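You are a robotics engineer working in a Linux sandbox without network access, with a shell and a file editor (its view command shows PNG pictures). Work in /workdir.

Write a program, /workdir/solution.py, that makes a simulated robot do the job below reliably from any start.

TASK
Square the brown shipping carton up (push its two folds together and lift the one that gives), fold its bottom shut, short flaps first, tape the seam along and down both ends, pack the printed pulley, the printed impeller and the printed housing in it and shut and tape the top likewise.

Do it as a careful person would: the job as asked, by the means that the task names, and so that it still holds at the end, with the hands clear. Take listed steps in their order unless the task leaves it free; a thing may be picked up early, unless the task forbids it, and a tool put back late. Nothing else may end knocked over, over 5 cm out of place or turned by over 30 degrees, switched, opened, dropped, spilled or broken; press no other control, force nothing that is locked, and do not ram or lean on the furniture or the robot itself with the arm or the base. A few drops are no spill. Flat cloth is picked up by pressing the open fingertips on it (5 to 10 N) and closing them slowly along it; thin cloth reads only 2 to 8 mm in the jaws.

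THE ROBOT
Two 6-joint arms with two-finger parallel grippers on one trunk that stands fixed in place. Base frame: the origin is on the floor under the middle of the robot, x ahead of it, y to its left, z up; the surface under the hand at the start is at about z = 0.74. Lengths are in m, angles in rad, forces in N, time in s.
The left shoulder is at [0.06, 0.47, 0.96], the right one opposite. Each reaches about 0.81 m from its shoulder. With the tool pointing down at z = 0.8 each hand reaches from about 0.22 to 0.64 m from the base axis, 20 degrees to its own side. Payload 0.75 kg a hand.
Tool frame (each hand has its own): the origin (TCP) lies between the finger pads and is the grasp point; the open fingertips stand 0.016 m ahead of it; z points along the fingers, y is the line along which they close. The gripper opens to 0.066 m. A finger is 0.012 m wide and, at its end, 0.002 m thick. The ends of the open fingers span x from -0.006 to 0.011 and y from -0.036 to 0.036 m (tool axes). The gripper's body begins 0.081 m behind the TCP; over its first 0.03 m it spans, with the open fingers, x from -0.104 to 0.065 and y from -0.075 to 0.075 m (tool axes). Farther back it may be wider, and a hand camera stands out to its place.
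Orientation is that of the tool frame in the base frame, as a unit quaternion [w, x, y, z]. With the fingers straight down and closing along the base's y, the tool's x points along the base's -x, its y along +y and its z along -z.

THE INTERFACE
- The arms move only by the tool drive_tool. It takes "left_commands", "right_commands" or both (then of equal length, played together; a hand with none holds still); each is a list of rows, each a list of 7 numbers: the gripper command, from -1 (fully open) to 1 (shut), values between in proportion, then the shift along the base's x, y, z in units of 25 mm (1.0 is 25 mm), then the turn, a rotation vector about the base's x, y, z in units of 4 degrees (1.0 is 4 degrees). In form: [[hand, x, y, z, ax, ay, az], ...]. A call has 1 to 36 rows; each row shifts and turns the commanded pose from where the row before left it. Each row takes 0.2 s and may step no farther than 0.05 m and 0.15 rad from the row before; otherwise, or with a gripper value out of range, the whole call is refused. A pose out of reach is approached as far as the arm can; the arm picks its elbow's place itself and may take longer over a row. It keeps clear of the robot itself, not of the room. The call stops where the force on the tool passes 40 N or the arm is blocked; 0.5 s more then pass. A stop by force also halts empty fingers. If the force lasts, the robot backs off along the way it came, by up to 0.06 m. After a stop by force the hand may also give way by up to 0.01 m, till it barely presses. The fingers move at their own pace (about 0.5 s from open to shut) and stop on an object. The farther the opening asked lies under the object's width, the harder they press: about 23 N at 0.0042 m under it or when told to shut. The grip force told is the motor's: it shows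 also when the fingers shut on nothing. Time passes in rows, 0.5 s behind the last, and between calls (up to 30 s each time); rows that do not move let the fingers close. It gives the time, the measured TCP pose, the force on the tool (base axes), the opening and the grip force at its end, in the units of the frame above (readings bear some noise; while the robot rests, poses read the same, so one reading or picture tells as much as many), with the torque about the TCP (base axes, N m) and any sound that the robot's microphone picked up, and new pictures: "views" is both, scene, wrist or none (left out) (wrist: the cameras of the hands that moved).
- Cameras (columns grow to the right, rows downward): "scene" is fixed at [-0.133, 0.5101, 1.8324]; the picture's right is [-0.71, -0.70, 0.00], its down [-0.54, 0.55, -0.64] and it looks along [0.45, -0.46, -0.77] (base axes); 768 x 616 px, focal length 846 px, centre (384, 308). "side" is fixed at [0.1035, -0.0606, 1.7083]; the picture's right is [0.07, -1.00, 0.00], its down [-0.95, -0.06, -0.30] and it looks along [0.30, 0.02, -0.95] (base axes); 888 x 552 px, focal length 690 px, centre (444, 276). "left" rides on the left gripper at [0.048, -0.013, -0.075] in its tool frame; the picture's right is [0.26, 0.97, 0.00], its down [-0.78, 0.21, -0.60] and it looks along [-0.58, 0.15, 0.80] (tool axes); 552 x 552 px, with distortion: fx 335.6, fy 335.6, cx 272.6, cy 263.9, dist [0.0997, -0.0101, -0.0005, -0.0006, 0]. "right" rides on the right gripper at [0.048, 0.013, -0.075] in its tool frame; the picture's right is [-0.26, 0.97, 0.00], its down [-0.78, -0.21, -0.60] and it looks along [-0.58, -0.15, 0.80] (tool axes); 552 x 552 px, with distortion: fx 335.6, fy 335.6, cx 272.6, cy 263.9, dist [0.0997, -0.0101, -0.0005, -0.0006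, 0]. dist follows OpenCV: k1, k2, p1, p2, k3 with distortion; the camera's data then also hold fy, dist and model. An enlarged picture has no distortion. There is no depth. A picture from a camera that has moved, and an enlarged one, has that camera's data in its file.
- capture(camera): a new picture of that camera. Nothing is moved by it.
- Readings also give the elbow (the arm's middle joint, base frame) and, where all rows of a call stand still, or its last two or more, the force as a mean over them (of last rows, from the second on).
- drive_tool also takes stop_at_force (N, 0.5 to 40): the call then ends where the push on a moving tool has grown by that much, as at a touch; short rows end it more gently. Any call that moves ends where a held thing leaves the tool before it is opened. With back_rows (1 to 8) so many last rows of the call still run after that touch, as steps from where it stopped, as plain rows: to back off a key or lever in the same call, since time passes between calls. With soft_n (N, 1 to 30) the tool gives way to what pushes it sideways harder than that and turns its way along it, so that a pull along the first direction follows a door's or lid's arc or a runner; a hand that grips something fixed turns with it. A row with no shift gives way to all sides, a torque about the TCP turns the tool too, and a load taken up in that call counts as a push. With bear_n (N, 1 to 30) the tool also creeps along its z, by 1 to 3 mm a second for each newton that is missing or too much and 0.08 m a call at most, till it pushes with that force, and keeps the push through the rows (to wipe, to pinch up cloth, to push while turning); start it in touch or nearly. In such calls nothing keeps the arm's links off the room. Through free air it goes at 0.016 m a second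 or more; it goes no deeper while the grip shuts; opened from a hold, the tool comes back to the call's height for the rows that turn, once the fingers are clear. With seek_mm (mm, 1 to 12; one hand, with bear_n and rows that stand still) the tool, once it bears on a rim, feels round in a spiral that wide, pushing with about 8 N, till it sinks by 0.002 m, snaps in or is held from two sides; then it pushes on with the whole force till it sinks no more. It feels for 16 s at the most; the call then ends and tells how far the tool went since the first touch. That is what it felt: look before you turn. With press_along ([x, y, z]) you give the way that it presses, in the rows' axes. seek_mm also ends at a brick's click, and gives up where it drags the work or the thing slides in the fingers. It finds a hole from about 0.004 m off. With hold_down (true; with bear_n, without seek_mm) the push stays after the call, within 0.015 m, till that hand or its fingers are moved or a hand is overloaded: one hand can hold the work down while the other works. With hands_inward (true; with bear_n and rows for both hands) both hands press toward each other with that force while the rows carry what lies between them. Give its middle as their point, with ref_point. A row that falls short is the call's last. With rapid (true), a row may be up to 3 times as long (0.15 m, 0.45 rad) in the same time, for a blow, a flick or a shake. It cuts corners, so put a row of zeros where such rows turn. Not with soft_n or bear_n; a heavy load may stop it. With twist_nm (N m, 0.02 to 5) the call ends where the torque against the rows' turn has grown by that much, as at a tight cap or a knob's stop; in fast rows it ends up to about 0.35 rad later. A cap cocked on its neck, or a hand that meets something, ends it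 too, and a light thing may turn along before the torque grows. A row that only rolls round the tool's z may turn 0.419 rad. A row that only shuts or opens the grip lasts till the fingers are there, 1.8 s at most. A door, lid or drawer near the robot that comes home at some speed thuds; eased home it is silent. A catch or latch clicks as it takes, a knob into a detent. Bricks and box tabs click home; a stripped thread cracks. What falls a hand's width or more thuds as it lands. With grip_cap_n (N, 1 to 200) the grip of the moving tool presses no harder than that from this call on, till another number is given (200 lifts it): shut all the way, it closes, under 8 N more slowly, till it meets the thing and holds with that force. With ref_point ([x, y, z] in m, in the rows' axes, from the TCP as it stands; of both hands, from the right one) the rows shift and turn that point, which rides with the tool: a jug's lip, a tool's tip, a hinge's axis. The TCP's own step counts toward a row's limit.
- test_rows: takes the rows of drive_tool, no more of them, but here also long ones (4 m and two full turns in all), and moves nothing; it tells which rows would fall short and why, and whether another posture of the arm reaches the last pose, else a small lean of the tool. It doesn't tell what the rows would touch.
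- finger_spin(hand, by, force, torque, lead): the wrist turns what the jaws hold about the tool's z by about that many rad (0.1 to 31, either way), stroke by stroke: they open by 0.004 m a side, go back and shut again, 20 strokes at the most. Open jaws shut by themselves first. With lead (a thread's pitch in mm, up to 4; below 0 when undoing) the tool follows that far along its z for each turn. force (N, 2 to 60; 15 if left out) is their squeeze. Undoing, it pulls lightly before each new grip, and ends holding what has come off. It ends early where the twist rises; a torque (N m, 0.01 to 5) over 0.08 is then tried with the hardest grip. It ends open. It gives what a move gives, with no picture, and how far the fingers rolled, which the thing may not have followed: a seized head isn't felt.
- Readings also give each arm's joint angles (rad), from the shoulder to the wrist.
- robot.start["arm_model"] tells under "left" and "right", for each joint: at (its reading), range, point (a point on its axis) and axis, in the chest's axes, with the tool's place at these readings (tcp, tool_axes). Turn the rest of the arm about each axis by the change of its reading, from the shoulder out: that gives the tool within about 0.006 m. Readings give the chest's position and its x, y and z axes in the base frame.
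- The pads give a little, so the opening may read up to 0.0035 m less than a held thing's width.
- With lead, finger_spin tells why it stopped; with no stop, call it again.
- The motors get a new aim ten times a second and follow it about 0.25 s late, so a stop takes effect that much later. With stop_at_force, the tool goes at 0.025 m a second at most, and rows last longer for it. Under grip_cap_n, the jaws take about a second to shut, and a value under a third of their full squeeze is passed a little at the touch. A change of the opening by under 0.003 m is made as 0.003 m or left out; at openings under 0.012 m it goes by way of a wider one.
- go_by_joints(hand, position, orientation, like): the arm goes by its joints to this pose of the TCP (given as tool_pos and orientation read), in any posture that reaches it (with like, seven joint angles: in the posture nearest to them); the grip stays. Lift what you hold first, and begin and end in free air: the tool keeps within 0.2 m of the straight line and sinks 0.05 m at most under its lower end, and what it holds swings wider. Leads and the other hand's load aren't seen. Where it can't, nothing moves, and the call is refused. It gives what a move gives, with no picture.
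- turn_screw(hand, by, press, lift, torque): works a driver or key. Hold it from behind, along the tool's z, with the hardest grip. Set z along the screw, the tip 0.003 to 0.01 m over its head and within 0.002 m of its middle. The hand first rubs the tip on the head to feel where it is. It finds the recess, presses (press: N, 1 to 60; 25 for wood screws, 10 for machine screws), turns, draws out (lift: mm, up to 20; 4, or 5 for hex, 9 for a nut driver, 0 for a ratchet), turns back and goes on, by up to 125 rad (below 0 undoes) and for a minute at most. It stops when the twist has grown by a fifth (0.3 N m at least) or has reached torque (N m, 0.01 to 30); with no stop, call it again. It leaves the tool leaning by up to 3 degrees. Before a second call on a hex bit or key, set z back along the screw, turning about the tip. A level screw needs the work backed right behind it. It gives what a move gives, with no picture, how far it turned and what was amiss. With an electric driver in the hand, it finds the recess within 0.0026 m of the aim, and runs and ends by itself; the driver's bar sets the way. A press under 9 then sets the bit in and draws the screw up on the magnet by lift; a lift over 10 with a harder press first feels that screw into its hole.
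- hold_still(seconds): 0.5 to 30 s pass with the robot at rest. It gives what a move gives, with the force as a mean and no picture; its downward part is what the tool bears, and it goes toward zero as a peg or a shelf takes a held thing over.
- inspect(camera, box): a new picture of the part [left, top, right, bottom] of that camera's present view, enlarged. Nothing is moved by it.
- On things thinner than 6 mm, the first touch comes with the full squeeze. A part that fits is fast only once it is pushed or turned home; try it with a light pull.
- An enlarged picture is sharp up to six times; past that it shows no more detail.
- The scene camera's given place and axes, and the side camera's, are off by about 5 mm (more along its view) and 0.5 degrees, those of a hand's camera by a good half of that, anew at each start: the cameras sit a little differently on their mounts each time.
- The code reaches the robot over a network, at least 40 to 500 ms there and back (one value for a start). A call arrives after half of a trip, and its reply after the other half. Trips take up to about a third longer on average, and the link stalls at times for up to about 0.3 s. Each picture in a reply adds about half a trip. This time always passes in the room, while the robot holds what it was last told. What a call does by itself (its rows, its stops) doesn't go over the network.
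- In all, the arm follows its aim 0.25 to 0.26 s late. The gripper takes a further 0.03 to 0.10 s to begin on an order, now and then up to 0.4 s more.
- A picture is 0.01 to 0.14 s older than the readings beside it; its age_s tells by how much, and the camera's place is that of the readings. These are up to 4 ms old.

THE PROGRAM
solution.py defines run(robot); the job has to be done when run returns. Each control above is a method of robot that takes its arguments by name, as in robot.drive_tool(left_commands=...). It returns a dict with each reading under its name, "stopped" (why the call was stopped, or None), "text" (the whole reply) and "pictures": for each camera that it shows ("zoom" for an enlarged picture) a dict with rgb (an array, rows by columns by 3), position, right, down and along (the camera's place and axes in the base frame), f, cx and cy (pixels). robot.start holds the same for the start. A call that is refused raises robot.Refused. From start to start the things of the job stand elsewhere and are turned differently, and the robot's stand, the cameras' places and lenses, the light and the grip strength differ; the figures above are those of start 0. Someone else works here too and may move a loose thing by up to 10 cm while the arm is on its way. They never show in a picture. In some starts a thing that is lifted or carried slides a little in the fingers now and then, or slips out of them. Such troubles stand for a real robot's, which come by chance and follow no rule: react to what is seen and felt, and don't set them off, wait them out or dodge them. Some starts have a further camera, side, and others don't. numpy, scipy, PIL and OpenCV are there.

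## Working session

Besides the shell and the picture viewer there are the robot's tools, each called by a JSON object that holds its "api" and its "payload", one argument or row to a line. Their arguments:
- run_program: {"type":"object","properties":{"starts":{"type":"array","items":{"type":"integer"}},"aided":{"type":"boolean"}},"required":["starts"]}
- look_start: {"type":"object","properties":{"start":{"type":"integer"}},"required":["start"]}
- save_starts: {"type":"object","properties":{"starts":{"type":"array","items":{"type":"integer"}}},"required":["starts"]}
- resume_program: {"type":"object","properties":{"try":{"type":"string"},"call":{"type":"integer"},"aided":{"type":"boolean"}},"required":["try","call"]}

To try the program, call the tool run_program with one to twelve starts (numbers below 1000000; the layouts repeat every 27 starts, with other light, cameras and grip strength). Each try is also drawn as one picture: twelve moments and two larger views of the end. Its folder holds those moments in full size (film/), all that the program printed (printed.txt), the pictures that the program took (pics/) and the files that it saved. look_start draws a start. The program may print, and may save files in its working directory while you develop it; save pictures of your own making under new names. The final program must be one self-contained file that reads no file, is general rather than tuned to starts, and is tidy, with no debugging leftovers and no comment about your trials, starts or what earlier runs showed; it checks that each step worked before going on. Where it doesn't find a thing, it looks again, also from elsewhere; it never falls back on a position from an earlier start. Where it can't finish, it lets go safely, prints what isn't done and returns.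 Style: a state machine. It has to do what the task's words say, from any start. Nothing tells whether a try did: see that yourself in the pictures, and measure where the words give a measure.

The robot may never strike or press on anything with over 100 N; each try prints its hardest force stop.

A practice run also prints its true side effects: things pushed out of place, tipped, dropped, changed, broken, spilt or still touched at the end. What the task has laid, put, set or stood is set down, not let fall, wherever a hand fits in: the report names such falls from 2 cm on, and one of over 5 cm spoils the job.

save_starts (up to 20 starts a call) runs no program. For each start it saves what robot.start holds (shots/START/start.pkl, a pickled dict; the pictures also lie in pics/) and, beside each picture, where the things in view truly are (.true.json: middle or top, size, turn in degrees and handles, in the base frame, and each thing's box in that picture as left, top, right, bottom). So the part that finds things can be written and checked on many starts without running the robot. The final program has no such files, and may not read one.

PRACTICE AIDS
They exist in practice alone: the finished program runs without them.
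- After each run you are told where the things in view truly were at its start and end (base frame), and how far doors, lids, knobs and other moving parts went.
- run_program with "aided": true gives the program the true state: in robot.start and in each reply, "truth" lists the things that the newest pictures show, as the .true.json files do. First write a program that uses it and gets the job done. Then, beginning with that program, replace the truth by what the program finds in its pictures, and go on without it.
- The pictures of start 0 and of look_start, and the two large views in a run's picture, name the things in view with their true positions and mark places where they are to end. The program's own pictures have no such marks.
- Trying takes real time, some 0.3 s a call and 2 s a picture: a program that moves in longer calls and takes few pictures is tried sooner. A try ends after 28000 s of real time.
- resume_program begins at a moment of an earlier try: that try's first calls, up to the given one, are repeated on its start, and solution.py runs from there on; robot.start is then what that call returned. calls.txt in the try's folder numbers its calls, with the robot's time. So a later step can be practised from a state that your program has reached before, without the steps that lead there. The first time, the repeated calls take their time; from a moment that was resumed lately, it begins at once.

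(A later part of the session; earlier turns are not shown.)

```bash
cd /workdir; cat src/10_geo.py src/20_arms.py
```

```text
import itertools
import math
from collections import Counter

import cv2
import numpy as np
from scipy.optimize import least_squares
from scipy.spatial.transform import Rotation

# ---------------------------------------------------------------- geometry

TABLE = 0.74
TIP = 0.016  # from the grasp point to the fingertips
HANDS = ("left", "right")
SIDE = {"left": 1.0, "right": -1.0}
rad, deg = math.radians, math.degrees


def vec(*a):
    return np.array(a, float)


EX, EY, EZ = np.eye(3)


def norm(v):
    return float(np.linalg.norm(v))


def unit(v):
    return np.asarray(v, float) / norm(v)


def turn(v):
    """Rotation matrix of a rotation vector."""
    return cv2.Rodrigues(np.asarray(v, float))[0]


def turn_of(R):
    """Rotation vector of a rotation matrix."""
    return Rotation.from_matrix(R).as_rotvec()


def heading(a):
    return vec(math.cos(a), math.sin(a), 0)


def bearing(v):
    return math.atan2(v[1], v[0])


def level(v):
    return vec(v[0], v[1], 0)


def wrap(a, period=2 * math.pi):
    return (a + period / 2) % period - period / 2


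def axes(z, x=None, y=None):
    """Tool axes with the fingers along z, and x or y as near as can be to the one given."""
    z = unit(z)
    x = np.cross(y, z) if x is None else np.asarray(x, float)
    x = unit(x - z * (x @ z))
    return np.column_stack([x, np.cross(z, x), z])


def slanted(toward, dip):
    """The direction that points along a level vector and dips by so many degrees."""
    return unit(toward) * math.cos(rad(dip)) - EZ * math.sin(rad(dip))


class Pose:
    """A place and three axes."""

    def __init__(self, p, R):
        self.p, self.R = np.asarray(p, float), np.asarray(R, float)

    def __matmul__(self, other):
        if isinstance(other, Pose):
            return Pose(self.p + self.R @ other.p, self.R @ other.R)
        return self.p + np.asarray(other, float) @ self.R.T

    def __add__(self, shift):
        return Pose(self.p + shift, self.R)

    def __sub__(self, shift):
        return Pose(self.p - shift, self.R)

    def inverse(self):
        return Pose(-self.R.T @ self.p, self.R.T)

    def about(self, centre, rotvec):
        S = turn(rotvec)
        return Pose(centre + S @ (self.p - centre), S @ self.R)

    def toward(self, other, t):
        return Pose(self.p + t * (other.p - self.p), turn(t * turn_of(other.R @ self.R.T)) @ self.R)

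    def apart(self, other):
        return norm(other.p - self.p), norm(turn_of(other.R @ self.R.T))


class Trouble(Exception):
    """A step did not work out."""


# -------------------------------------------------------------- kinematics

SHOULDER = {hand: vec(0.06, 0.47 * SIDE[hand], 0.96) for hand in HANDS}
UPPER_ARM, ELBOW_SET, FOREARM, WRIST = math.hypot(0.3, 0.06), math.atan2(0.06, 0.3), 0.3, 0.2
JOINT_RANGE = np.array([[-3.05, 3.05], [-1.81, 1.22], [0.035, 3.10], [-3.05, 3.05], [-1.83, 2.19], [-3.05, 3.05]])
FLANGE = np.array([[0, 0, 1.0], [0, 1, 0], [-1, 0, 0]])


def links(hand, q):
    """The tool's pose, the elbow and the wrist at these joint angles."""
    s = -SIDE[hand]
    waist = turn(EZ * s * q[0])
    elbow = SHOULDER[hand] + waist @ turn(EY * (q[1] + ELBOW_SET)) @ EZ * UPPER_ARM
    forearm = waist @ turn(EY * (q[1] + q[2] - math.pi / 2))
    wrist = elbow + forearm @ EX * FOREARM
    tool = forearm @ turn(EX * s * q[3]) @ turn(EY * q[4]) @ turn(EX * s * q[5])
    return Pose(wrist + tool @ EX * WRIST, tool @ FLANGE), elbow, wrist


def forward(hand, q):
    return links(hand, q)[0]


def inverse(hand, pose, margin=0.0):
    """Joint angles for a pose (elbow up, wrist bent forward), or None if out of reach."""
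    s = -SIDE[hand]
    d = pose.p - pose.R[:, 2] * WRIST - SHOULDER[hand]
    span, out = norm(d), math.hypot(d[0], d[1])
    c = (UPPER_ARM ** 2 + span ** 2 - FOREARM ** 2) / (2 * UPPER_ARM * span)
    if abs(c) > 1:
        return None
    waist, lean = math.atan2(d[1], d[0]), math.atan2(out, d[2]) - math.acos(c)
    dip = math.atan2(UPPER_ARM * math.cos(lean) - d[2], out - UPPER_ARM * math.sin(lean))
    M = (turn(EZ * waist) @ turn(EY * dip)).T @ pose.R @ FLANGE.T
    q = vec(s * waist, lean - ELBOW_SET, dip - lean + ELBOW_SET + math.pi / 2, s * math.atan2(M[1, 0], -M[2, 0]),
            math.acos(np.clip(M[0, 0], -1, 1)), s * math.atan2(M[0, 1], M[0, 2]))
    inside = (q > JOINT_RANGE[:, 0] + margin).all() and (q < JOINT_RANGE[:, 1] - margin).all()
    return q if inside and q[4] > margin else None


def ease(hand, path):
    """How far, in rad, the arm stays from its limits, from full stretch and from a straight wrist along a path."""
    track = [inverse(hand, pose) for pose in path]
    if any(q is None for q in track) or np.abs(np.diff(track, axis=0)).max(initial=0) > 1.2:
        return -1.0
    q = np.array(track)
    return min((q - JOINT_RANGE[:, 0]).min(), (JOINT_RANGE[:, 1] - q).min(), q[:, 4].min() - 0.25, q[:, 2].min() / 2 - 0.25)


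def tip_at(point, R, corner=(0, 0, 0)):
    """The pose with these axes that has the fingertip, or a corner so far beside it, at the point."""
    return Pose(point - R @ (EZ * TIP + corner), R)


def leaning(toward, dip):
    """Tool axes that point along a level vector and dip, with the jaws level and the camera on the underside."""
    return axes(slanted(toward, dip), y=np.cross(EZ, toward))


# -------------------------------------------------------------------- arms

OPEN, SHUT = -1.0, 1.0
ROW_SHIFT, ROW_TURN, ROWS = 0.045, 0.14, 36
DRAG = np.radians([0.2, 0.65, 0.6, 0.2, 0.25, 0.3])  # how far friction keeps each joint behind its command
STIFFNESS = vec(70, 280, 260, 22, 65, 13)  # of the joints, N m a rad
SAG = 9.0  # the arm hangs under its command as if this force pulled at the wrist


def opening(width):
    """The gripper command for this gap between the fingers."""
    return 1 - 2 * min(width / 0.066, 1)


def torques(hand, q, push, contact, weight, centre):
    """The joint torques that hold up the arm and a weight and make the contact point push with this force."""
    def work(q):
        tool, _, wrist = links(hand, q)
        return (tool @ contact) @ push + (tool @ centre)[2] * weight + tool.p[2] + SAG * wrist[2]

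    here = work(q)
    return vec(*((work(q + step) - here) / 1e-5 for step in np.eye(6) * 1e-5))


class Arms:
    """Moves the hands to true poses: the joints' zero errors, their give and their friction are made up for."""

    def __init__(self, robot):
        self.robot, self.reading = robot, robot.start
        self.zero = {hand: np.zeros(6) for hand in HANDS}
        self.grip = {hand: OPEN if self.gap(hand) > 0.06 else SHUT for hand in HANDS}
        self.sent, self.aim, self.lead, self.trim, self.push, self.anchored = {}, {}, {}, {}, {}, {}
        self.contact = {hand: EZ * TIP for hand in HANDS}
        self.load = {hand: (0.0, np.zeros(3)) for hand in HANDS}
        for hand in HANDS:
            self.restart(hand)

    def restart(self, hand):
        """The robot's command has fallen back to about where the hand is."""
        self.sent[hand], self.aim[hand], self.anchored[hand] = self.told_pose(hand), self.joints(hand), False
        self.lead[hand], self.trim[hand], self.push[hand] = np.zeros(6), np.zeros(6), np.zeros(3)

    def command(self, hand):
        """The pose to ask for, so that the joints get to their aim and the hand pushes as it should."""
        q = self.aim[hand]
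        give = torques(hand, q, self.push[hand], self.contact[hand], *self.load[hand]) / STIFFNESS
        return forward(hand, q - self.zero[hand] + self.lead[hand] + self.trim[hand] + give)

    def anchor(self, hand, q):
        """Goes to these joint angles by an absolute command, so that later steps count from a known pose."""
        self.restart(hand)
        self.aim[hand] = q
        pose = self.command(hand)
        x, y, z, w = Rotation.from_matrix(pose.R).as_quat().tolist()
        self.reading = self.robot.go_by_joints(hand=hand, position=pose.p.tolist(), orientation=[w, x, y, z],
                                               like=np.insert(q - self.zero[hand], 2, 0).tolist())
        self.sent[hand], self.anchored[hand] = pose, True
        self.check([hand])

    def check(self, hands):
        if self.reading["stopped"]:
            for hand in hands:
                self.restart(hand)
            raise Trouble(self.reading["stopped"])

    def heard(self, sound):
        return sound in str(self.reading.get("heard"))

    def set_zero(self, hand, zero):
        self.aim[hand] = self.aim[hand] + zero - self.zero[hand]
        self.zero[hand] = zero

    def told_pose(self, hand):
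        w, x, y, z = self.reading[hand + "_orientation"]
        return Pose(self.reading[hand + "_tool_pos"], Rotation.from_quat([x, y, z, w]).as_matrix())

    def told_joints(self, hand):
        return np.delete(np.array(self.reading[hand + "_joint angles"], float), 2)

    def joints(self, hand):
        return self.told_joints(hand) + self.zero[hand]

    def pose(self, hand):
        return forward(hand, self.joints(hand))

    def goal(self, hand):
        return forward(hand, self.aim[hand])

    def miss(self, hand):
        """How far the hand stands from its goal."""
        return self.pose(hand).p - self.goal(hand).p

    def gap(self, hand):
        return self.reading[hand + "_finger_gap"]

    @staticmethod
    def solve(hand, pose):
        q = inverse(hand, pose)
        if q is None:
            raise Trouble("the %s hand cannot reach %s" % (hand, np.round(pose.p, 3)))
        return q

    def play(self, tracks, push=None, rest=0, **options):
        """Plays lists of joint angles, one a row, while the pushes change to those given."""
        moving = max(len(track) for track in tracks.values())
        ramps = {hand: (push or {}).get(hand, self.push[hand]) for hand in tracks}
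        ramps = {hand: ramp if np.ndim(ramp) == 2 else np.linspace(self.push[hand], ramp, moving + 1)[1:]
                 for hand, ramp in ramps.items()}
        for first in range(0, moving + rest, ROWS):
            commands = {}
            for hand, track in tracks.items():
                rows = commands[hand + "_commands"] = []
                for i in range(first, min(moving + rest, first + ROWS)):
                    q = track[min(i, len(track) - 1)]
                    self.lead[hand] = np.clip(self.lead[hand] + 4 * (q - self.aim[hand]), -DRAG, DRAG)
                    self.trim[hand] = self.trim[hand] * math.exp(-norm(q - self.aim[hand]) / 0.7)
                    self.aim[hand], self.push[hand] = q, ramps[hand][min(i, moving - 1)]
                    was, now = self.sent[hand], self.command(hand)
                    shift, angle = was.apart(now)
                    self.sent[hand] = now = was.toward(now, 1 / max(1, shift / 0.0495, angle / 0.149))
                    rows.append([self.grip[hand], *((now.p - was.p) / 0.025).tolist(),
                                 *(turn_of(now.R @ was.R.T) / rad(4)).tolist()])
            self.reading = self.robot.drive_tool(**commands, **options)
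            self.check(tracks)

    def follow(self, paths, step=ROW_SHIFT, twist=ROW_TURN, pushes=None, **options):
        """The hands pass through their lists of poses together, on straight lines, with a push for each pose."""
        last = {hand: self.goal(hand) for hand in paths}
        tracks, ramps = {hand: [] for hand in paths}, {hand: [self.push[hand]] for hand in pushes or ()}
        for i in range(max(len(path) for path in paths.values())):
            goals = {hand: path[min(i, len(path) - 1)] for hand, path in paths.items()}
            spans = [last[hand].apart(goals[hand]) for hand in paths]
            count = max(1, *(math.ceil(max(shift / step, angle / twist)) for shift, angle in spans))
            for count in (count, 2 * count, 3 * count):  # near a straight wrist the joints need more time
                legs = {hand: [self.solve(hand, last[hand].toward(goals[hand], k / count)) for k in range(count + 1)]
                        for hand in paths}
                if np.abs(np.diff(list(legs.values()), axis=1)).max() < 0.3:
                    break
            for hand in paths:
                tracks[hand] += legs[hand][1:]
            for hand, ramp in ramps.items():
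                ramp += list(np.linspace(ramp[-1], pushes[hand][i], count + 1)[1:])
            last = goals
        if pushes:
            options["push"] = {hand: ramp[1:] for hand, ramp in ramps.items()}
        self.play(tracks, **options)

    def move(self, goals, **options):
        self.follow({hand: [goal] for hand, goal in goals.items()}, **options)

    def shift(self, shifts, **options):
        self.move({hand: self.goal(hand) + shift for hand, shift in shifts.items()}, **options)

    def swing(self, goals, **options):
        """The hands go to poses, or to joint angles, by their joints."""
        tracks = {}
        for hand, goal in goals.items():
            start, end = self.aim[hand], self.solve(hand, goal) if isinstance(goal, Pose) else goal
            ts = np.linspace(0, 1, 21)
            poses = [forward(hand, start + t * (end - start)) for t in ts]
            spans = [a.apart(b) for a, b in zip(poses, poses[1:])]
            least = np.abs(end - start).max() / 20 / 0.2 + 1e-6
            cost = np.cumsum([0] + [max(shift / ROW_SHIFT, angle / ROW_TURN, least) for shift, angle in spans])
            marks = np.linspace(0, cost[-1], math.ceil(cost[-1]) + 1)[1:]
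            tracks[hand] = [start + t * (end - start) for t in np.interp(marks, cost, ts)]
        self.play(tracks, **options)

    def press(self, push, rows=4, **options):
        """The hands keep their aims and change how they push."""
        self.play({hand: [self.aim[hand]] * rows for hand in push}, push=push, **options)

    def set_grip(self, grips, **options):
        self.grip.update(grips)
        self.play({hand: [self.aim[hand]] * 2 for hand in grips}, **options)

    def settle(self, hands, within=0.0015, tries=3):
        """Corrects what is left of the joints' errors, in free air."""
        for _ in range(tries):
            off = [hand for hand in hands if norm(self.miss(hand)) > within]
            if not off:
                break
            for hand in off:
                error = self.aim[hand] - self.joints(hand)
                error[np.abs(error) < rad(0.1)] = 0
                self.trim[hand] = self.trim[hand] + error
                self.lead[hand] = np.where(error * self.lead[hand] < 0, 0.5 * DRAG * np.sign(error), self.lead[hand])
            self.play({hand: [self.aim[hand]] for hand in off})
```

```bash
cd /workdir; cat src/30_cams.py src/40_carton.py
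```

```text
# ----------------------------------------------------------------- cameras

COLOURS = {  # lowest and highest hue in degrees, least saturation
    "table": (75, 203, 0.15), "brown": (15, 55, 0.1), "red": (-70, 10, 0.2), "yellow": (37, 72, 0.42),
    "navy": (214, 250, 0.52), "orange": (22, 39, 0.42), "blue": (205, 224, 0.45)}


class View:
    """One picture, freed of its distortion, with its camera's lens and true pose."""

    def __init__(self, name, picture, arms):
        self.name, self.rgb, self.layers = name, np.ascontiguousarray(picture["rgb"]), {}
        self.focal = vec(picture["f"], picture.get("fy") or picture["f"])
        self.centre = vec(picture["cx"], picture["cy"]) - 0.5
        self.size = np.array(self.rgb.shape[1::-1])
        if picture.get("dist") is not None:
            lens = np.vstack([np.column_stack([np.diag(self.focal), self.centre]), EZ])
            self.rgb = cv2.undistort(self.rgb, lens, np.asarray(picture["dist"], float))
        R = np.column_stack([picture[key] for key in ("right", "down", "along")])
        self.pose = self.told = Pose(picture["position"], Rotation.from_matrix(R).as_matrix())
        self.joints = {hand: arms.told_joints(hand) for hand in HANDS}
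        if name in HANDS:
            self.mount = arms.told_pose(name).inverse() @ self.told

    def correct(self, zero, errors):
        """Puts the camera where it truly is, given the joints' zero errors and the mounts' errors."""
        error = errors.get(self.name, np.zeros(6))
        base = self.told
        if self.name in HANDS:
            base = forward(self.name, self.joints[self.name] + zero[self.name]) @ self.mount
        self.pose = base @ Pose(error[:3], turn(error[3:]))
        return self

    def pixel(self, points):
        """Where points show; those behind the camera land far outside."""
        d = (np.asarray(points, float) - self.pose.p) @ self.pose.R
        px = d[..., :2] / np.maximum(d[..., 2:], 0.01) * self.focal + self.centre
        return np.where(d[..., 2:] > 0.01, np.clip(px, -1e4, 1e4), -1e4)

    def ray(self, pixels):
        n = (np.asarray(pixels, float) - self.centre) / self.focal
        return np.concatenate([n, np.ones(n.shape[:-1] + (1,))], -1) @ self.pose.R.T

    def sample(self, image, points, blend=cv2.INTER_LINEAR):
        """The image's values at a grid of points; zero outside the picture."""
        px = self.pixel(points).astype(np.float32)
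        return cv2.remap(image, px[..., 0], px[..., 1], blend)

    def mask(self, colour):
        """1 where the picture has that colour, else 0."""
        if colour not in self.layers:
            smooth = cv2.GaussianBlur(self.rgb.astype(np.float32), (0, 0), 0.8)
            hue, saturation, value = cv2.split(cv2.cvtColor(smooth, cv2.COLOR_RGB2HSV))
            low, high, least = COLOURS[colour]
            fits = ((hue - low) % 360 < high - low) & (saturation > least) & (saturation * value > 9)
            if colour == "brown":  # in a strong light card looks grey, which can be told only against the table
                rays = self.ray(np.stack(np.meshgrid(*map(np.arange, self.size)), -1))
                x, y, _ = np.moveaxis(self.pose.p + rays * (TABLE - self.pose.p[2]) / np.minimum(rays[..., 2:], -1e-3), -1, 0)
                fits |= (saturation < 0.15) & (value > 85) & (x > 0.27) & (x < 0.57) & (np.abs(y) < 0.6)
            self.layers[colour] = fits.astype(np.float32)
        return self.layers[colour]

    def evidence(self, colour):
        """How much each pixel speaks for a thing of that colour: the table rules it out, anything else may hide it."""
        if ("for", colour) not in self.layers:
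            doubt = 0.03 if colour == "brown" else 0.15
            self.layers["for", colour] = (1 + doubt) * self.mask(colour) - (1 - doubt) * self.mask("table") - doubt
        return self.layers["for", colour]

    def slopes(self):
        """The products xx, xy and yy of the picture's slopes in colour."""
        if "slopes" not in self.layers:
            light = cv2.GaussianBlur(np.log(self.rgb.astype(np.float32) + 25), (0, 0), 1.2)
            x, y = (cv2.Sobel(light, -1, k, 1 - k, scale=1 / 8) for k in (1, 0))
            self.layers["slopes"] = np.stack([(a * b).mean(-1) for a, b in ((x, x), (x, y), (y, y))], -1)
        return self.layers["slopes"]

    def outline(self, solids, margin=0):
        """The pixels that some convex solids cover, as a window of the picture and a mask in it."""
        corners = [self.pixel(solid) for solid in solids]
        every = np.concatenate(corners)
        low = np.clip(every.min(0).astype(int) - margin, 0, self.size)
        high = np.clip(every.max(0).astype(int) + margin + 2, 0, self.size)
        if (high <= low).any() or every.min() <= -1e4:
            return np.s_[:1, :1], np.zeros((1, 1), np.uint8)
        mask = np.zeros((high - low)[::-1], np.uint8)
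        for px in corners:
            cv2.fillConvexPoly(mask, cv2.convexHull(np.round((px - low) * 8).astype(np.int32)), 1, shift=3)
        return np.s_[low[1]:high[1], low[0]:high[0]], mask


class Map:
    """A grid over the table, rows along x and columns along y."""

    def __init__(self, cell, xs=(0.12, 0.84), ys=(-0.8, 0.7)):
        self.cell, self.corner = cell, vec(xs[0], ys[0])
        self.xy = np.stack(np.meshgrid(np.arange(*xs, cell), np.arange(*ys, cell), indexing="ij"), -1)

    def at(self, z):
        return np.concatenate([self.xy, np.full(self.xy.shape[:2] + (1,), z)], -1)

    def index(self, point):
        i = np.round((np.asarray(point)[..., :2] - self.corner) / self.cell).astype(int)
        return np.clip(i[..., 0], 0, self.xy.shape[0] - 1), np.clip(i[..., 1], 0, self.xy.shape[1] - 1)


def box_kernel(n):
    return np.ones((n, n), np.uint8)


class Calibration:
    """Finds the joints' zero errors and the cameras' true mounts by matching the table's grain between pictures."""

    GRID = Map(0.00125)
    PATCH = 22

    def __init__(self, views):
        self.views = views
        self.names = sorted({view.name for view in views})
        spread = [[0.02, 0.01, 0.01, 0.05, 0.04, 0.05]] * 2
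        spread += [[0.003] * 3 + [0.005] * 3 if name in HANDS else [0.006] * 3 + [0.009] * 3 for name in self.names]
        self.spread = np.concatenate(spread)
        self.values = np.zeros(len(self.spread))
        self.apply(self.values)

    def apply(self, values):
        parts = values.reshape(-1, 6)
        self.zero, self.errors = dict(zip(HANDS, parts)), dict(zip(self.names, parts[2:]))
        for view in self.views:
            view.correct(self.zero, self.errors)

    def grain(self, view):
        """The table's grain as seen from straight above, and where it is seen."""
        points = self.GRID.at(TABLE)
        green = cv2.morphologyEx(view.mask("table").astype(np.uint8), cv2.MORPH_CLOSE, box_kernel(5))
        seen = view.sample(cv2.erode(green, box_kernel(5)), points, cv2.INTER_NEAREST).astype(np.float32)
        seen *= np.linalg.norm(points - view.pose.p, axis=-1) * 0.45 < view.pose.p[2] - TABLE
        light = view.sample(np.log(cv2.GaussianBlur(view.rgb.sum(-1).astype(np.float32), (0, 0), 0.7) + 20), points)
        fine, coarse = (cv2.GaussianBlur(light * seen, (0, 0), s) / (cv2.GaussianBlur(seen, (0, 0), s) + 1e-3)
                        for s in (0.9, 3.5))
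        return np.clip((fine - coarse) * seen, -0.1, 0.1), cv2.blur(seen, (2 * self.PATCH + 1,) * 2)

    def match(self, a, b, reach, stride):
        """Points of the map a and where their grain lies on the map b."""
        (grain_a, cover_a), (grain_b, cover_b) = a, b
        w, pairs = self.PATCH, []
        wide = cv2.copyMakeBorder(grain_b, reach, reach, reach, reach, cv2.BORDER_CONSTANT)
        usable = (cover_a > 0.85) & (cover_b > (0.4 if reach > 20 else 0.8))
        for i, j in np.argwhere(usable[w:-w:stride, w:-w:stride]) * stride + w:
            score = cv2.matchTemplate(wide[i - w:i + w + 2 * reach + 1, j - w:j + w + 2 * reach + 1],
                                      grain_a[i - w:i + w + 1, j - w:j + w + 1], cv2.TM_CCORR)
            m, n = np.unravel_index(score.argmax(), score.shape)
            if not (0 < m < 2 * reach and 0 < n < 2 * reach):
                continue
            found = wide[i - w + m:i + w + m + 1, j - w + n:j + w + n + 1]
            if score[m, n] > 0.35 * norm(found) * norm(grain_a[i - w:i + w + 1, j - w:j + w + 1]):
                peak = [0.5 * (s[0] - s[2]) / (s[0] - 2 * s[1] + s[2] - 1e-12)
                        for s in (score[m - 1:m + 2, n], score[m, n - 1:n + 2])]
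                pairs.append([self.GRID.xy[i, j], self.GRID.xy[i, j] + (vec(m, n) - reach + peak) * self.GRID.cell])
        if len(pairs) < 8:
            return None
        pairs = np.array(pairs)
        _, agree = cv2.estimateAffine2D(pairs[:, 0] * 1000, pairs[:, 1] * 1000, ransacReprojThreshold=4)
        pairs = pairs[agree[:, 0] > 0]
        if len(pairs) < 8 or agree.mean() < 0.25:
            return None
        pairs = pairs[::math.ceil(len(pairs) / 24)]
        return np.concatenate([pairs, np.full((len(pairs), 2, 1), TABLE)], -1)

    def refine(self, reach, stride):
        """One round of matching and fitting. Gives the matched pictures of each camera and the error left."""
        maps = [self.grain(view) for view in self.views]
        ties = []
        for i, a in enumerate(self.views):
            for j, b in enumerate(self.views[:i]):
                pairs = self.match(maps[i], maps[j], reach, stride)
                if pairs is not None:
                    ties.append((i, a.pixel(pairs[:, 0]), j, b.pixel(pairs[:, 1])))
        if not ties:
            return {}, math.inf
        owner = np.concatenate([np.full(len(tie[1]), tie[k]) for k in (0, 2) for tie in ties])
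        pixels = np.concatenate([tie[k] for k in (1, 3) for tie in ties])
        rays = {i: self.views[i].ray(pixels[owner == i]) @ self.views[i].pose.R for i in set(owner)}

        def misfit(values):
            self.apply(values)
            points = np.zeros((len(owner), 2))
            for i, ray in rays.items():
                camera = self.views[i].pose
                d = ray @ camera.R.T
                points[owner == i] = camera.p[:2] + d[:, :2] * (TABLE - camera.p[2]) / d[:, 2:]
            first, second = np.split(points, 2)
            return np.concatenate([(first - second).ravel() / 0.001, values / self.spread])

        fit = least_squares(misfit, self.values, x_scale=self.spread, loss="soft_l1", max_nfev=15)
        self.values = fit.x
        self.apply(self.values)
        matched = {name: sum(self.views[i].name == name for i in rays) for name in self.names}
        return matched, float(np.median(np.abs(fit.fun[:-len(self.values)]))) * 0.001

    def run(self):
        for reach, stride in ((48, 24), (24, 24), (8, 22), (4, 22)):
            matched, error = self.refine(reach, stride)
        return all(matched.get(hand, 0) >= 4 for hand in HANDS) and error < 0.001


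SURVEY = np.radians([[41, 24, 62, -2, 92, -92], [89, 10, 106, -68, 92, -74], [71, -7, 130, -97, 44, -64],
                     [41, 28, 63, 1, 86, 107], [-24, -27, 144, 74, 58, 94], [-44, -44, 155, 68, 78, 24]])
PARK = np.radians([0, -40, 120, 0, 85, 0])


def peering(hand, target, azimuth, dip, distance):
    """A pose from which the hand's camera sees the target clear of the fingers. The angles are in degrees."""
    R = leaning(heading(rad(azimuth)), dip + 21)
    return Pose(target - R @ (unit(vec(-0.36, 0.09 * SIDE[hand], 0.93)) * distance + vec(0.048, 0, -0.075)), R)


def lookouts(hand, target, cameras, distance=0.42):
    """Poses from which to peer at a target, first those that leave the fixed cameras' view of it free."""
    found = []
    for swing, dip in itertools.product((0, 20, 40, 60, -20), (45, 35, 57)):
        pose = peering(hand, target, -SIDE[hand] * (90 - swing), dip, distance)
        if ease(hand, [pose]) > 0.1:
            _, elbow, wrist = links(hand, inverse(hand, pose))
            arm = np.concatenate([np.linspace(pose.p, wrist, 4), np.linspace(wrist, elbow, 5)])
            free = [np.linalg.norm(np.cross(arm - camera, unit(target - camera)), axis=1).min() for camera in cameras]
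            found.append((abs(swing) + abs(dip - 45) - 1000 * np.minimum(free, 0.19).sum(), pose))
    return [pose for _, pose in sorted(found, key=lambda entry: entry[0])]


# ------------------------------------------------------------------ carton

LONG, WIDE, FLAP, CARD = 0.22, 0.15, 0.075, 0.0035
WALLS = ("front", "left", "back", "right")
SHORT_WALLS, LONG_WALLS = ("left", "right"), ("front", "back")
CREASE = {"front": 0.0513, "back": 0.0513, "left": 0.0475, "right": 0.0475}  # from a wall's middle to its flaps
TOP, BOTTOM = 1, -1


class Carton:
    """The carton's place and shape. Its x runs to the left wall, y to the back wall and z to the top flaps.

    It rests with one end up (TOP or BOTTOM), or lies with a wall down. The angle between the front and the left
    wall is its square; a flap's angle is 0 in line with its wall and 90 when shut. Both are in degrees.
    """

    def __init__(self, rest, place, yaw, square=90.0, flaps=None):
        self.rest, self.yaw, self.square = rest, yaw, square
        self.flaps = dict(flaps or {(wall, end): 0.0 for wall in WALLS for end in (TOP, BOTTOM)})
        if rest in WALLS:
            middle, along, out, _ = self.wall(rest)
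            R, height = np.array([along, np.cross(-out, along), -out]), middle @ out + CARD / 2
        else:
            R = np.diag([1.0, rest, rest])
            height = max(CREASE[wall] + max(FLAP * math.cos(rad(self.flaps[wall, -rest])), CARD / 2) for wall in WALLS)
        self.pose = Pose(vec(place[0], place[1], TABLE + height), turn(EZ * yaw) @ R)

    def but(self, **changes):
        """A copy with some things changed."""
        flaps = {**self.flaps, **changes.pop("flaps", {})}
        return Carton(**{"rest": self.rest, "place": self.pose.p, "yaw": self.yaw, "square": self.square, **changes},
                      flaps=flaps)

    def moved(self, motion):
        """The carton as it comes to rest after this motion."""
        pose = motion @ self.pose
        downs = {**{wall: self.wall(wall)[2] for wall in WALLS}, TOP: -EZ, BOTTOM: EZ}
        rest = min(downs, key=lambda key: pose.R[2] @ downs[key])
        along = pose.R @ (self.wall(rest)[1] if rest in WALLS else EX)
        return self.but(rest=rest, place=pose.p, yaw=bearing(along))

    def wall(self, name):
        """A wall's middle, its level direction and its outward normal in the carton's axes, and its length."""
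        slant = vec(-math.cos(rad(self.square)), math.sin(rad(self.square)), 0)
        sign = 1 if name in ("front", "left") else -1
        if name in LONG_WALLS:
            middle, along, length = -sign * slant * WIDE / 2, sign * EX, LONG
        else:
            middle, along, length = sign * EX * LONG / 2, sign * slant, WIDE
        out = vec(along[1], -along[0], 0)
        return middle + out * CARD / 2, along, out, length

    def hinge(self, name):
        """The middle of the crease of a wall's upper flap, and the wall's outward normal."""
        middle, _, out, _ = self.wall(name)
        return self.pose @ (middle + EZ * self.rest * CREASE[name]), self.pose.R @ out

    def facing(self, walls):
        """Which of two opposite walls faces which hand."""
        return dict(zip(HANDS, sorted(walls, key=lambda wall: -self.pose.R[1] @ self.wall(wall)[2])))

    def upper(self, walls):
        """The angles of these walls' upper flaps."""
        return [self.flaps[wall, self.rest] for wall in walls]

    def panels(self):
        """The corners of the walls and flaps: for each wall the wall itself, its top flap and its bottom flap."""
        quads = []
        for name in WALLS:
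            middle, along, out, length = self.wall(name)
            side, rise = along * (length + CARD) / 2, EZ * CREASE[name]
            quads.append([middle - side - rise, middle + side - rise, middle + side + rise, middle - side + rise])
            for end in (TOP, BOTTOM):
                angle, root, side = rad(self.flaps[name, end]), middle + rise * end, along * (length / 2 - 0.003)
                reach = (EZ * end * math.cos(angle) - out * math.sin(angle)) * FLAP
                quads.append([root - side, root + side, root + side + reach, root - side + reach])
        return self.pose @ np.array(quads)

    def apart(self, other):
        """The farthest that a corner of the walls lies from its like."""
        return float(np.linalg.norm(self.panels()[::3] - other.panels()[::3], axis=-1).max())
```

```bash
cd /workdir; cat src/50_sight.py src/60_ground.py
```

```text
# ------------------------------------------------------------------- sight


def cylinder(u, v, radius, low, high):
    ring = np.linspace(0, 2 * math.pi, 20, endpoint=False)
    return np.array([[u + radius * math.cos(t), v + radius * math.sin(t), z] for z in (low, high) for t in ring])


def block(us, vs, zs):
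    return np.array([[u, v, z] for u in us for v in vs for z in zs])


# A shape gives, for each colour, convex solids in the thing's own axes, with the origin on its underside.
PARTS = {"pulley": {"red": [cylinder(0, 0, 0.026, 0, 0.02), cylinder(0, 0, 0.01, 0, 0.03)]},
         "impeller": {"navy": [cylinder(0, 0, 0.0265, 0, 0.024)]},
         "housing": {"yellow": [block((-0.03, 0.03), (-0.02, 0.02), (0, 0.034)),
                                block((-0.038, 0.038), (-0.022, 0.022), (0, 0.003))]}}
ON_EDGE = Pose(vec(0, 0.013, 0.026), turn(EX * math.pi / 2))
GUN = {"orange": [cylinder(0.0355, 0.009, 0.054, 0.004, 0.053)],
       "blue": [cylinder(0.0355, 0.009, 0.037, 0.05, 0.054), block((-0.153, -0.033), (-0.0285, -0.0085), (0.014, 0.044))]}
GUN_FRAME = block((-0.045, 0.155), (-0.063, 0.0), (0, 0.055))
WORKTOP = Map(0.005, (0.14, 0.72), (-0.8, 0.66))


def placed(x, y, yaw, z=TABLE):
    return Pose(vec(x, y, z), turn(EZ * yaw))


def climb(score, values, steps, halvings=4):
    """Seeks the highest score near the given values, one value at a time and in ever smaller steps."""
    values = np.array(values, float)
    best = score(values)
    for k in range(halvings + 1):
        before = -math.inf
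        while best > before:
            before = best
            for step in np.concatenate([np.diag(steps), -np.diag(steps)]) / 2 ** k:
                while (trial := score(values + step)) > best + 1e-6:
                    values, best = values + step, trial
    return best, values


def cover(views, shape, pose):
    """The evidence under a shape's outlines."""
    total = 0.0
    for view in views:
        for colour, solids in shape.items():
            window, mask = view.outline([pose @ solid for solid in solids])
            total += float((view.evidence(colour)[window] * mask).sum())
    return total


def likeness(views, shape, pose):
    """From 0 to 1: how well the two best views show the shape's colours inside its outlines and not around them."""
    marks = [0.0, 0.0]
    for view in views:
        inside = around = area = 0.0
        for colour, solids in shape.items():
            halo = 1 + int(0.012 * view.focal[0] / norm(pose.p - view.pose.p))
            window, mask = view.outline([pose @ solid for solid in solids], halo)
            seen = view.mask(colour)[window]
            inside += (seen * mask).sum()
            around += (seen * (cv2.dilate(mask, box_kernel(2 * halo + 1)) - mask)).sum()
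            area += mask.sum()
        marks.append((inside - around) / (area + 60))
    return float(np.mean(sorted(marks)[-2:]))


def spots(views, colour, z, radius, count, grid=WORKTOP):
    """The places where the views, laid over each other at that height, show most of a colour."""
    points = grid.at(z)
    votes = sum(view.sample(view.evidence(colour), points) for view in views)
    votes = cv2.GaussianBlur(votes, (0, 0), 0.5 * radius / grid.cell)
    found = []
    for _ in range(count):
        found.append(grid.xy[np.unravel_index(votes.argmax(), votes.shape)])
        votes[np.linalg.norm(grid.xy - found[-1], axis=-1) < 2.5 * radius] = -1e3
    return found


def around(place, reach):
    return Map(0.005, (place[0] - reach, place[0] + reach), (place[1] - reach, place[1] + reach))


def fit_shape(views, shape, places, yaws, z=TABLE):
    """The best pose of a shape that lies at one of the places, and its likeness."""
    fits = []
    for place in places:
        def score(values):
            return cover(views, shape, placed(*values, z))

        start = max((climb(score, [*place[:2], yaw], [0.008, 0.008, 0], 0) for yaw in yaws), key=lambda fit: fit[0])
        pose = placed(*climb(score, start[1], [0.004, 0.004, 0.16 if len(yaws) > 1 else 0], 3)[1], z)
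        fits.append((pose, likeness(views, shape, pose)))
    return max(fits, key=lambda fit: fit[1])


def find_part(views, name, gun, grid=WORKTOP, z=TABLE):
    """A part's pose, with its y along the line on which to grip it, and whether any line will do; or None."""
    shape, yaws = PARTS[name], np.radians([0, 30, 60, 90, 120, 150])
    (colour, solids), = shape.items()
    places = spots(views, colour, z + 0.018, 0.025, 5 if grid is WORKTOP else 2, grid)
    if gun:
        body = gun @ np.linspace((-0.15, -0.0185, 0), (0.06, 0.005, 0), 12)
        places = [place for place in places if np.linalg.norm(body[:, :2] - place, axis=1).min() > 0.05]
    if not places:
        return None
    pose, mark = fit_shape(views, shape, places, yaws if name == "housing" else [0], z)
    if name != "housing" and mark < 0.75:
        edge, edge_mark = fit_shape(views, {colour: [ON_EDGE @ solid for solid in solids]}, places, yaws, z)
        if edge_mark > max(mark + 0.1, 0.5):
            return edge, False
    return (pose, name != "housing") if mark > 0.4 else None


def find_gun(views, grid=WORKTOP):
    """The pose of the tape gun as it lies on the table, or None."""
    hub = vec(0.0355, 0.009, 0)
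    shape = {colour: [solid - hub for solid in solids] for colour, solids in GUN.items()}
    places = spots(views, "blue", TABLE + 0.053, 0.04, 4, grid)
    pose, mark = fit_shape(views, shape, places, np.radians(np.arange(0, 360, 15)))
    return pose - pose.R @ hub if mark > 0.3 else None


EDGE_STEPS = (np.arange(10) + 0.5) / 10


def carton_score(views, carton, edges=True):
    """How well the carton's outline covers brown, and how well its edges lie on edges of the pictures."""
    quads = carton.panels()
    total = cover(views, {"brown": quads}, Pose(np.zeros(3), np.eye(3)))
    if not edges:
        return total
    weights = np.ones((len(WALLS), 3, 4))
    weights[:, 0] = 0, 1, 0, 0
    weights[:, 1:, 0] = [[min(abs(carton.flaps[wall, end]) / 40, 1) for end in (TOP, BOTTOM)] for wall in WALLS]
    first, last = quads.reshape(-1, 3), np.roll(quads, -1, 1).reshape(-1, 3)
    points = first[:, None] + (last - first)[:, None] * EDGE_STEPS[:, None]
    origin, u, v = quads[:, 0], quads[:, 1] - quads[:, 0], quads[:, 3] - quads[:, 0]
    dual = np.linalg.inv(np.stack([u, v, np.cross(u, v)], -1))
    local = np.einsum("qij,eskj->eski".replace("k", "q"), dual, points[:, :, None] - origin)
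    for view in views:
        eye = np.einsum("qij,qj->qi", dual, view.pose.p - origin)
        share = local[..., 2] / (local[..., 2] - eye[:, 2] + 1e-12)
        hit = local[..., :2] + share[..., None] * (eye[:, :2] - local[..., :2])
        hidden = ((share > 0.004) & (share < 1) & (np.abs(hit - 0.5) < 0.49).all(-1)).any(-1)
        dx, dy = (view.pixel(last) - view.pixel(first)).T[..., None]
        length = np.hypot(dx, dy) + 1e-6
        xx, xy, yy = np.moveaxis(view.sample(view.slopes(), points), -1, 0)
        across = np.sqrt(np.maximum(xx * dy * dy - 2 * xy * dx * dy + yy * dx * dx, 0)) / length
        marks = (np.tanh(across / 0.04) - 0.3) * (~hidden & (xx > 0)) * np.minimum(length, 500)
        total += 0.8 * float(weights.ravel() @ marks.sum(-1))
    return total


def fit_carton(views, carton, walls=WALLS, squares=True, edges=True):
    """Fits the carton's place, its square and the upper flaps of these walls, starting from the one given."""
    keys = [(wall, carton.rest) for wall in walls if carton.rest not in WALLS]
    keys = [key for key in keys if key[0] in LONG_WALLS or min(carton.upper(LONG_WALLS)) < 30]

    def build(values):
        return carton.but(place=values[:2], yaw=values[2], square=float(np.clip(values[3], 2, 135)),
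                          flaps=dict(zip(keys, values[4:])))

    def rough(values):
        return carton_score(views, build(values), False)

    def fine(values):
        return carton_score(views, build(values)) - 15 * np.minimum(np.abs(values - start)[4:], 40).sum()

    start = values = vec(*carton.pose.p[:2], carton.yaw, carton.square, *(carton.flaps[key] for key in keys))
    steps = vec(0.004, 0.004, 0.04, 4 * squares, *[4] * len(keys))
    best, values = climb(rough, values, steps * (np.arange(len(steps)) < 4) * 4, 2)
    for _ in range((1 + bool(keys)) * edges):
        for i in range(4, len(values)):
            trials = [np.where(np.arange(len(values)) == i, angle, values) for angle in range(-75, 126, 3)]
            values = max(trials + [values], key=fine)
        best, values = climb(fine, values, steps, 3)
    return best, build(values)


def carton_likeness(views, carton):
    return likeness(views, {"brown": list(carton.panels() - carton.pose.p)}, Pose(carton.pose.p, np.eye(3)))


def best_carton(views, guesses, keep, walls=WALLS, squares=True):
    """The guesses are fitted by their outlines, and the best of them by their edges too."""
    rough = sorted((fit_carton(views, guess, (), squares, False) for guess in guesses), key=lambda fit: -fit[0])
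    kept = []
    for _, carton in rough:
        if len(kept) < keep and all(carton.rest != other.rest or carton.apart(other) > 0.01 for other in kept):
            kept.append(carton)
    return max((fit_carton(views, carton, walls, squares) for carton in kept), key=lambda fit: fit[0])


def find_flat_carton(views):
    guesses = [Carton("front", place, rad(yaw), 2) for place in spots(views, "brown", TABLE + 0.01, 0.12, 2)
               for yaw in (30, 90, 150)]
    carton = best_carton(views, guesses, 1, squares=False)[1]
    fits = [fit_carton(views, carton.but(yaw=carton.yaw + flip), squares=False) for flip in (0, math.pi)]
    carton = max(fits, key=lambda fit: fit[0])[1]
    return carton if carton_likeness(views, carton) > 0.6 else None


def find_carton(views, guesses, anyhow):
    """The carton, if it is much like one of the guesses, wherever it stands; with anyhow, also if it is not."""
    place, = spots(views, "brown", guesses[0].pose.p[2], 0.1, 1, around(guesses[0].pose.p, 0.25))
    score, carton = best_carton(views, guesses + [guess.but(place=place) for guess in guesses], 2)
    if anyhow:
        turns = [Pose(np.zeros(3), turn(EZ * rad(yaw)) @ turn(tumble)) for yaw in (0, 45, 90, 135)
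                 for tumble in (0 * EZ, EX * math.pi / 2, EY * math.pi / 2, -EY * math.pi / 2)]
        others = [guesses[0].moved(motion).but(place=place) for motion in turns]
        other_score, other = best_carton(views, others + [others[0].but(square=20)], 3)
        carton = other if other_score > 1.03 * score else carton
    return carton if carton_likeness(views, carton) > (0.6 if anyhow else 0.78) else None


def follow_carton(views, carton):
    """The carton's present place, its shape being known."""
    place, = spots(views, "brown", carton.pose.p[2], 0.1, 1, around(carton.pose.p, 0.15))
    return best_carton(views, [carton, carton.but(place=place)], 2, (), False)[1]


def gun_hold(dip, u=-0.052, w=0.024):
    """The hand's pose in the gun's axes."""
    return Pose(vec(u, -0.0185, w), axes(slanted(EX, dip), y=-EY))


def fit_hold(views, tool, hold):
    """How the gun sits in the hand: it can swing between the pads and slide along them."""
    def score(values):
        return cover(views, GUN, tool @ gun_hold(*values).inverse())

    start = deg(math.asin(-hold.R[2, 2])), hold.p[0], hold.p[2]
    return gun_hold(*climb(score, start, [4, 0.004, 0.002], 3)[1])


# ------------------------------------------------------------------ ground

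HAND_BODY = np.concatenate([
    block((-0.006, 0.006), (-0.035, 0.035), [TIP]), block((-0.008, 0.008), (-0.043, 0.043), [0]),
    block((-0.025, 0.025), (-0.066, 0.066), [-0.045]), block((-0.022, 0.022), (-0.078, 0, 0.078), (-0.075, -0.11)),
    block((0.035, 0.065), (-0.03, 0.03), (-0.07, -0.1)), block((-0.11, -0.05), (-0.021, 0.021), (-0.085, -0.14)),
    block((-0.03, 0.03), (-0.03, 0.03), [-0.2])])
STAND_EDGE, STAND_TOP = 0.165, 0.85  # the robot's own platform
GRIP_HEIGHT = 0.022  # of the grasp point over a part's underside


def solids_of(shape, pose):
    return [pose @ solid for solids in shape.values() for solid in solids]


def stamp(heights, solids):
    """A height map with these solids standing on it."""
    heights = heights.copy()
    for solid in solids:
        mask = np.zeros(heights.shape, np.uint8)
        cv2.fillConvexPoly(mask, cv2.convexHull(np.stack(WORKTOP.index(solid)[::-1], -1).astype(np.int32)), 1)
        heights[mask > 0] = np.maximum(heights[mask > 0], solid[:, 2].max())
    return heights


def clearance(heights, points):
    """How far the points stay from all that stands on a height map."""
    near = (heights > TABLE) & (np.linalg.norm(WORKTOP.xy - points[:, :2].mean(0), axis=-1) < 0.3)
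    aside = np.linalg.norm(points[:, None, :2] - WORKTOP.xy[near], axis=-1)
    return float(np.hypot(aside, np.maximum(points[:, 2:] - heights[near], 0)).min(initial=1))


class Ground:
    """The table's near edge, and the heights of what stands on the table and is no part of the job."""

    def __init__(self, views, known):
        def bare(z):
            seen = sum(view.sample(view.mask("table"), WORKTOP.at(z)) > 0.9 for view in views) > 0
            return cv2.morphologyEx(seen.astype(np.uint8), cv2.MORPH_CLOSE, box_kernel(3)) > 0

        x, y = np.moveaxis(WORKTOP.xy, -1, 0)
        table = bare(TABLE)
        self.edge = float(x[np.argmax(table[:, np.abs(y[0]) < 0.55].mean(1) > 0.3), 0])
        job = cv2.dilate((stamp(np.zeros(x.shape), known) > 0).astype(np.uint8), box_kernel(9)) > 0
        taken = ~table & ~job & (x > self.edge + 0.02)
        taken = cv2.morphologyEx(taken.astype(np.uint8), cv2.MORPH_OPEN, box_kernel(3)) > 0
        behind = np.maximum.accumulate(taken, axis=0)
        slope = behind * 0.03 + 1.5 * WORKTOP.cell * np.cumsum(behind, axis=0)
        self.heights = TABLE + np.where(bare(TABLE + 0.05), 0.04 * taken, slope)
        self.heights[x < STAND_EDGE] = STAND_TOP
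        self.depth = float(x[taken & (y > -0.12) & (y < 0.12)].min(initial=0.72))


def grips(hand, part, any_line, dips, bearings=range(0, 360, 15)):
    """The poses in which a hand can take a part that stands so, or set it down so."""
    lines = [heading(rad(angle)) for angle in bearings] if any_line else [part.R[:, 0], -part.R[:, 0]]
    poses = (Pose(part.p + EZ * GRIP_HEIGHT, leaning(line, dip)) for dip in dips for line in lines)
    return [pose for pose in poses if ease(hand, [pose + EZ * 0.09, pose]) > 0.03]


def roomiest(hand, poses, heights):
    """Of some poses the one with room for the hand, an easy posture and steep fingers; or None."""
    def worth(pose):
        room = min(clearance(heights, pose @ HAND_BODY), 0.02)
        return 100 * room + 2 * min(ease(hand, [pose]), 0.2) - pose.R[2, 2] - 0.05 * abs(inverse(hand, pose)[5])

    return max(poses, key=worth, default=None)
```

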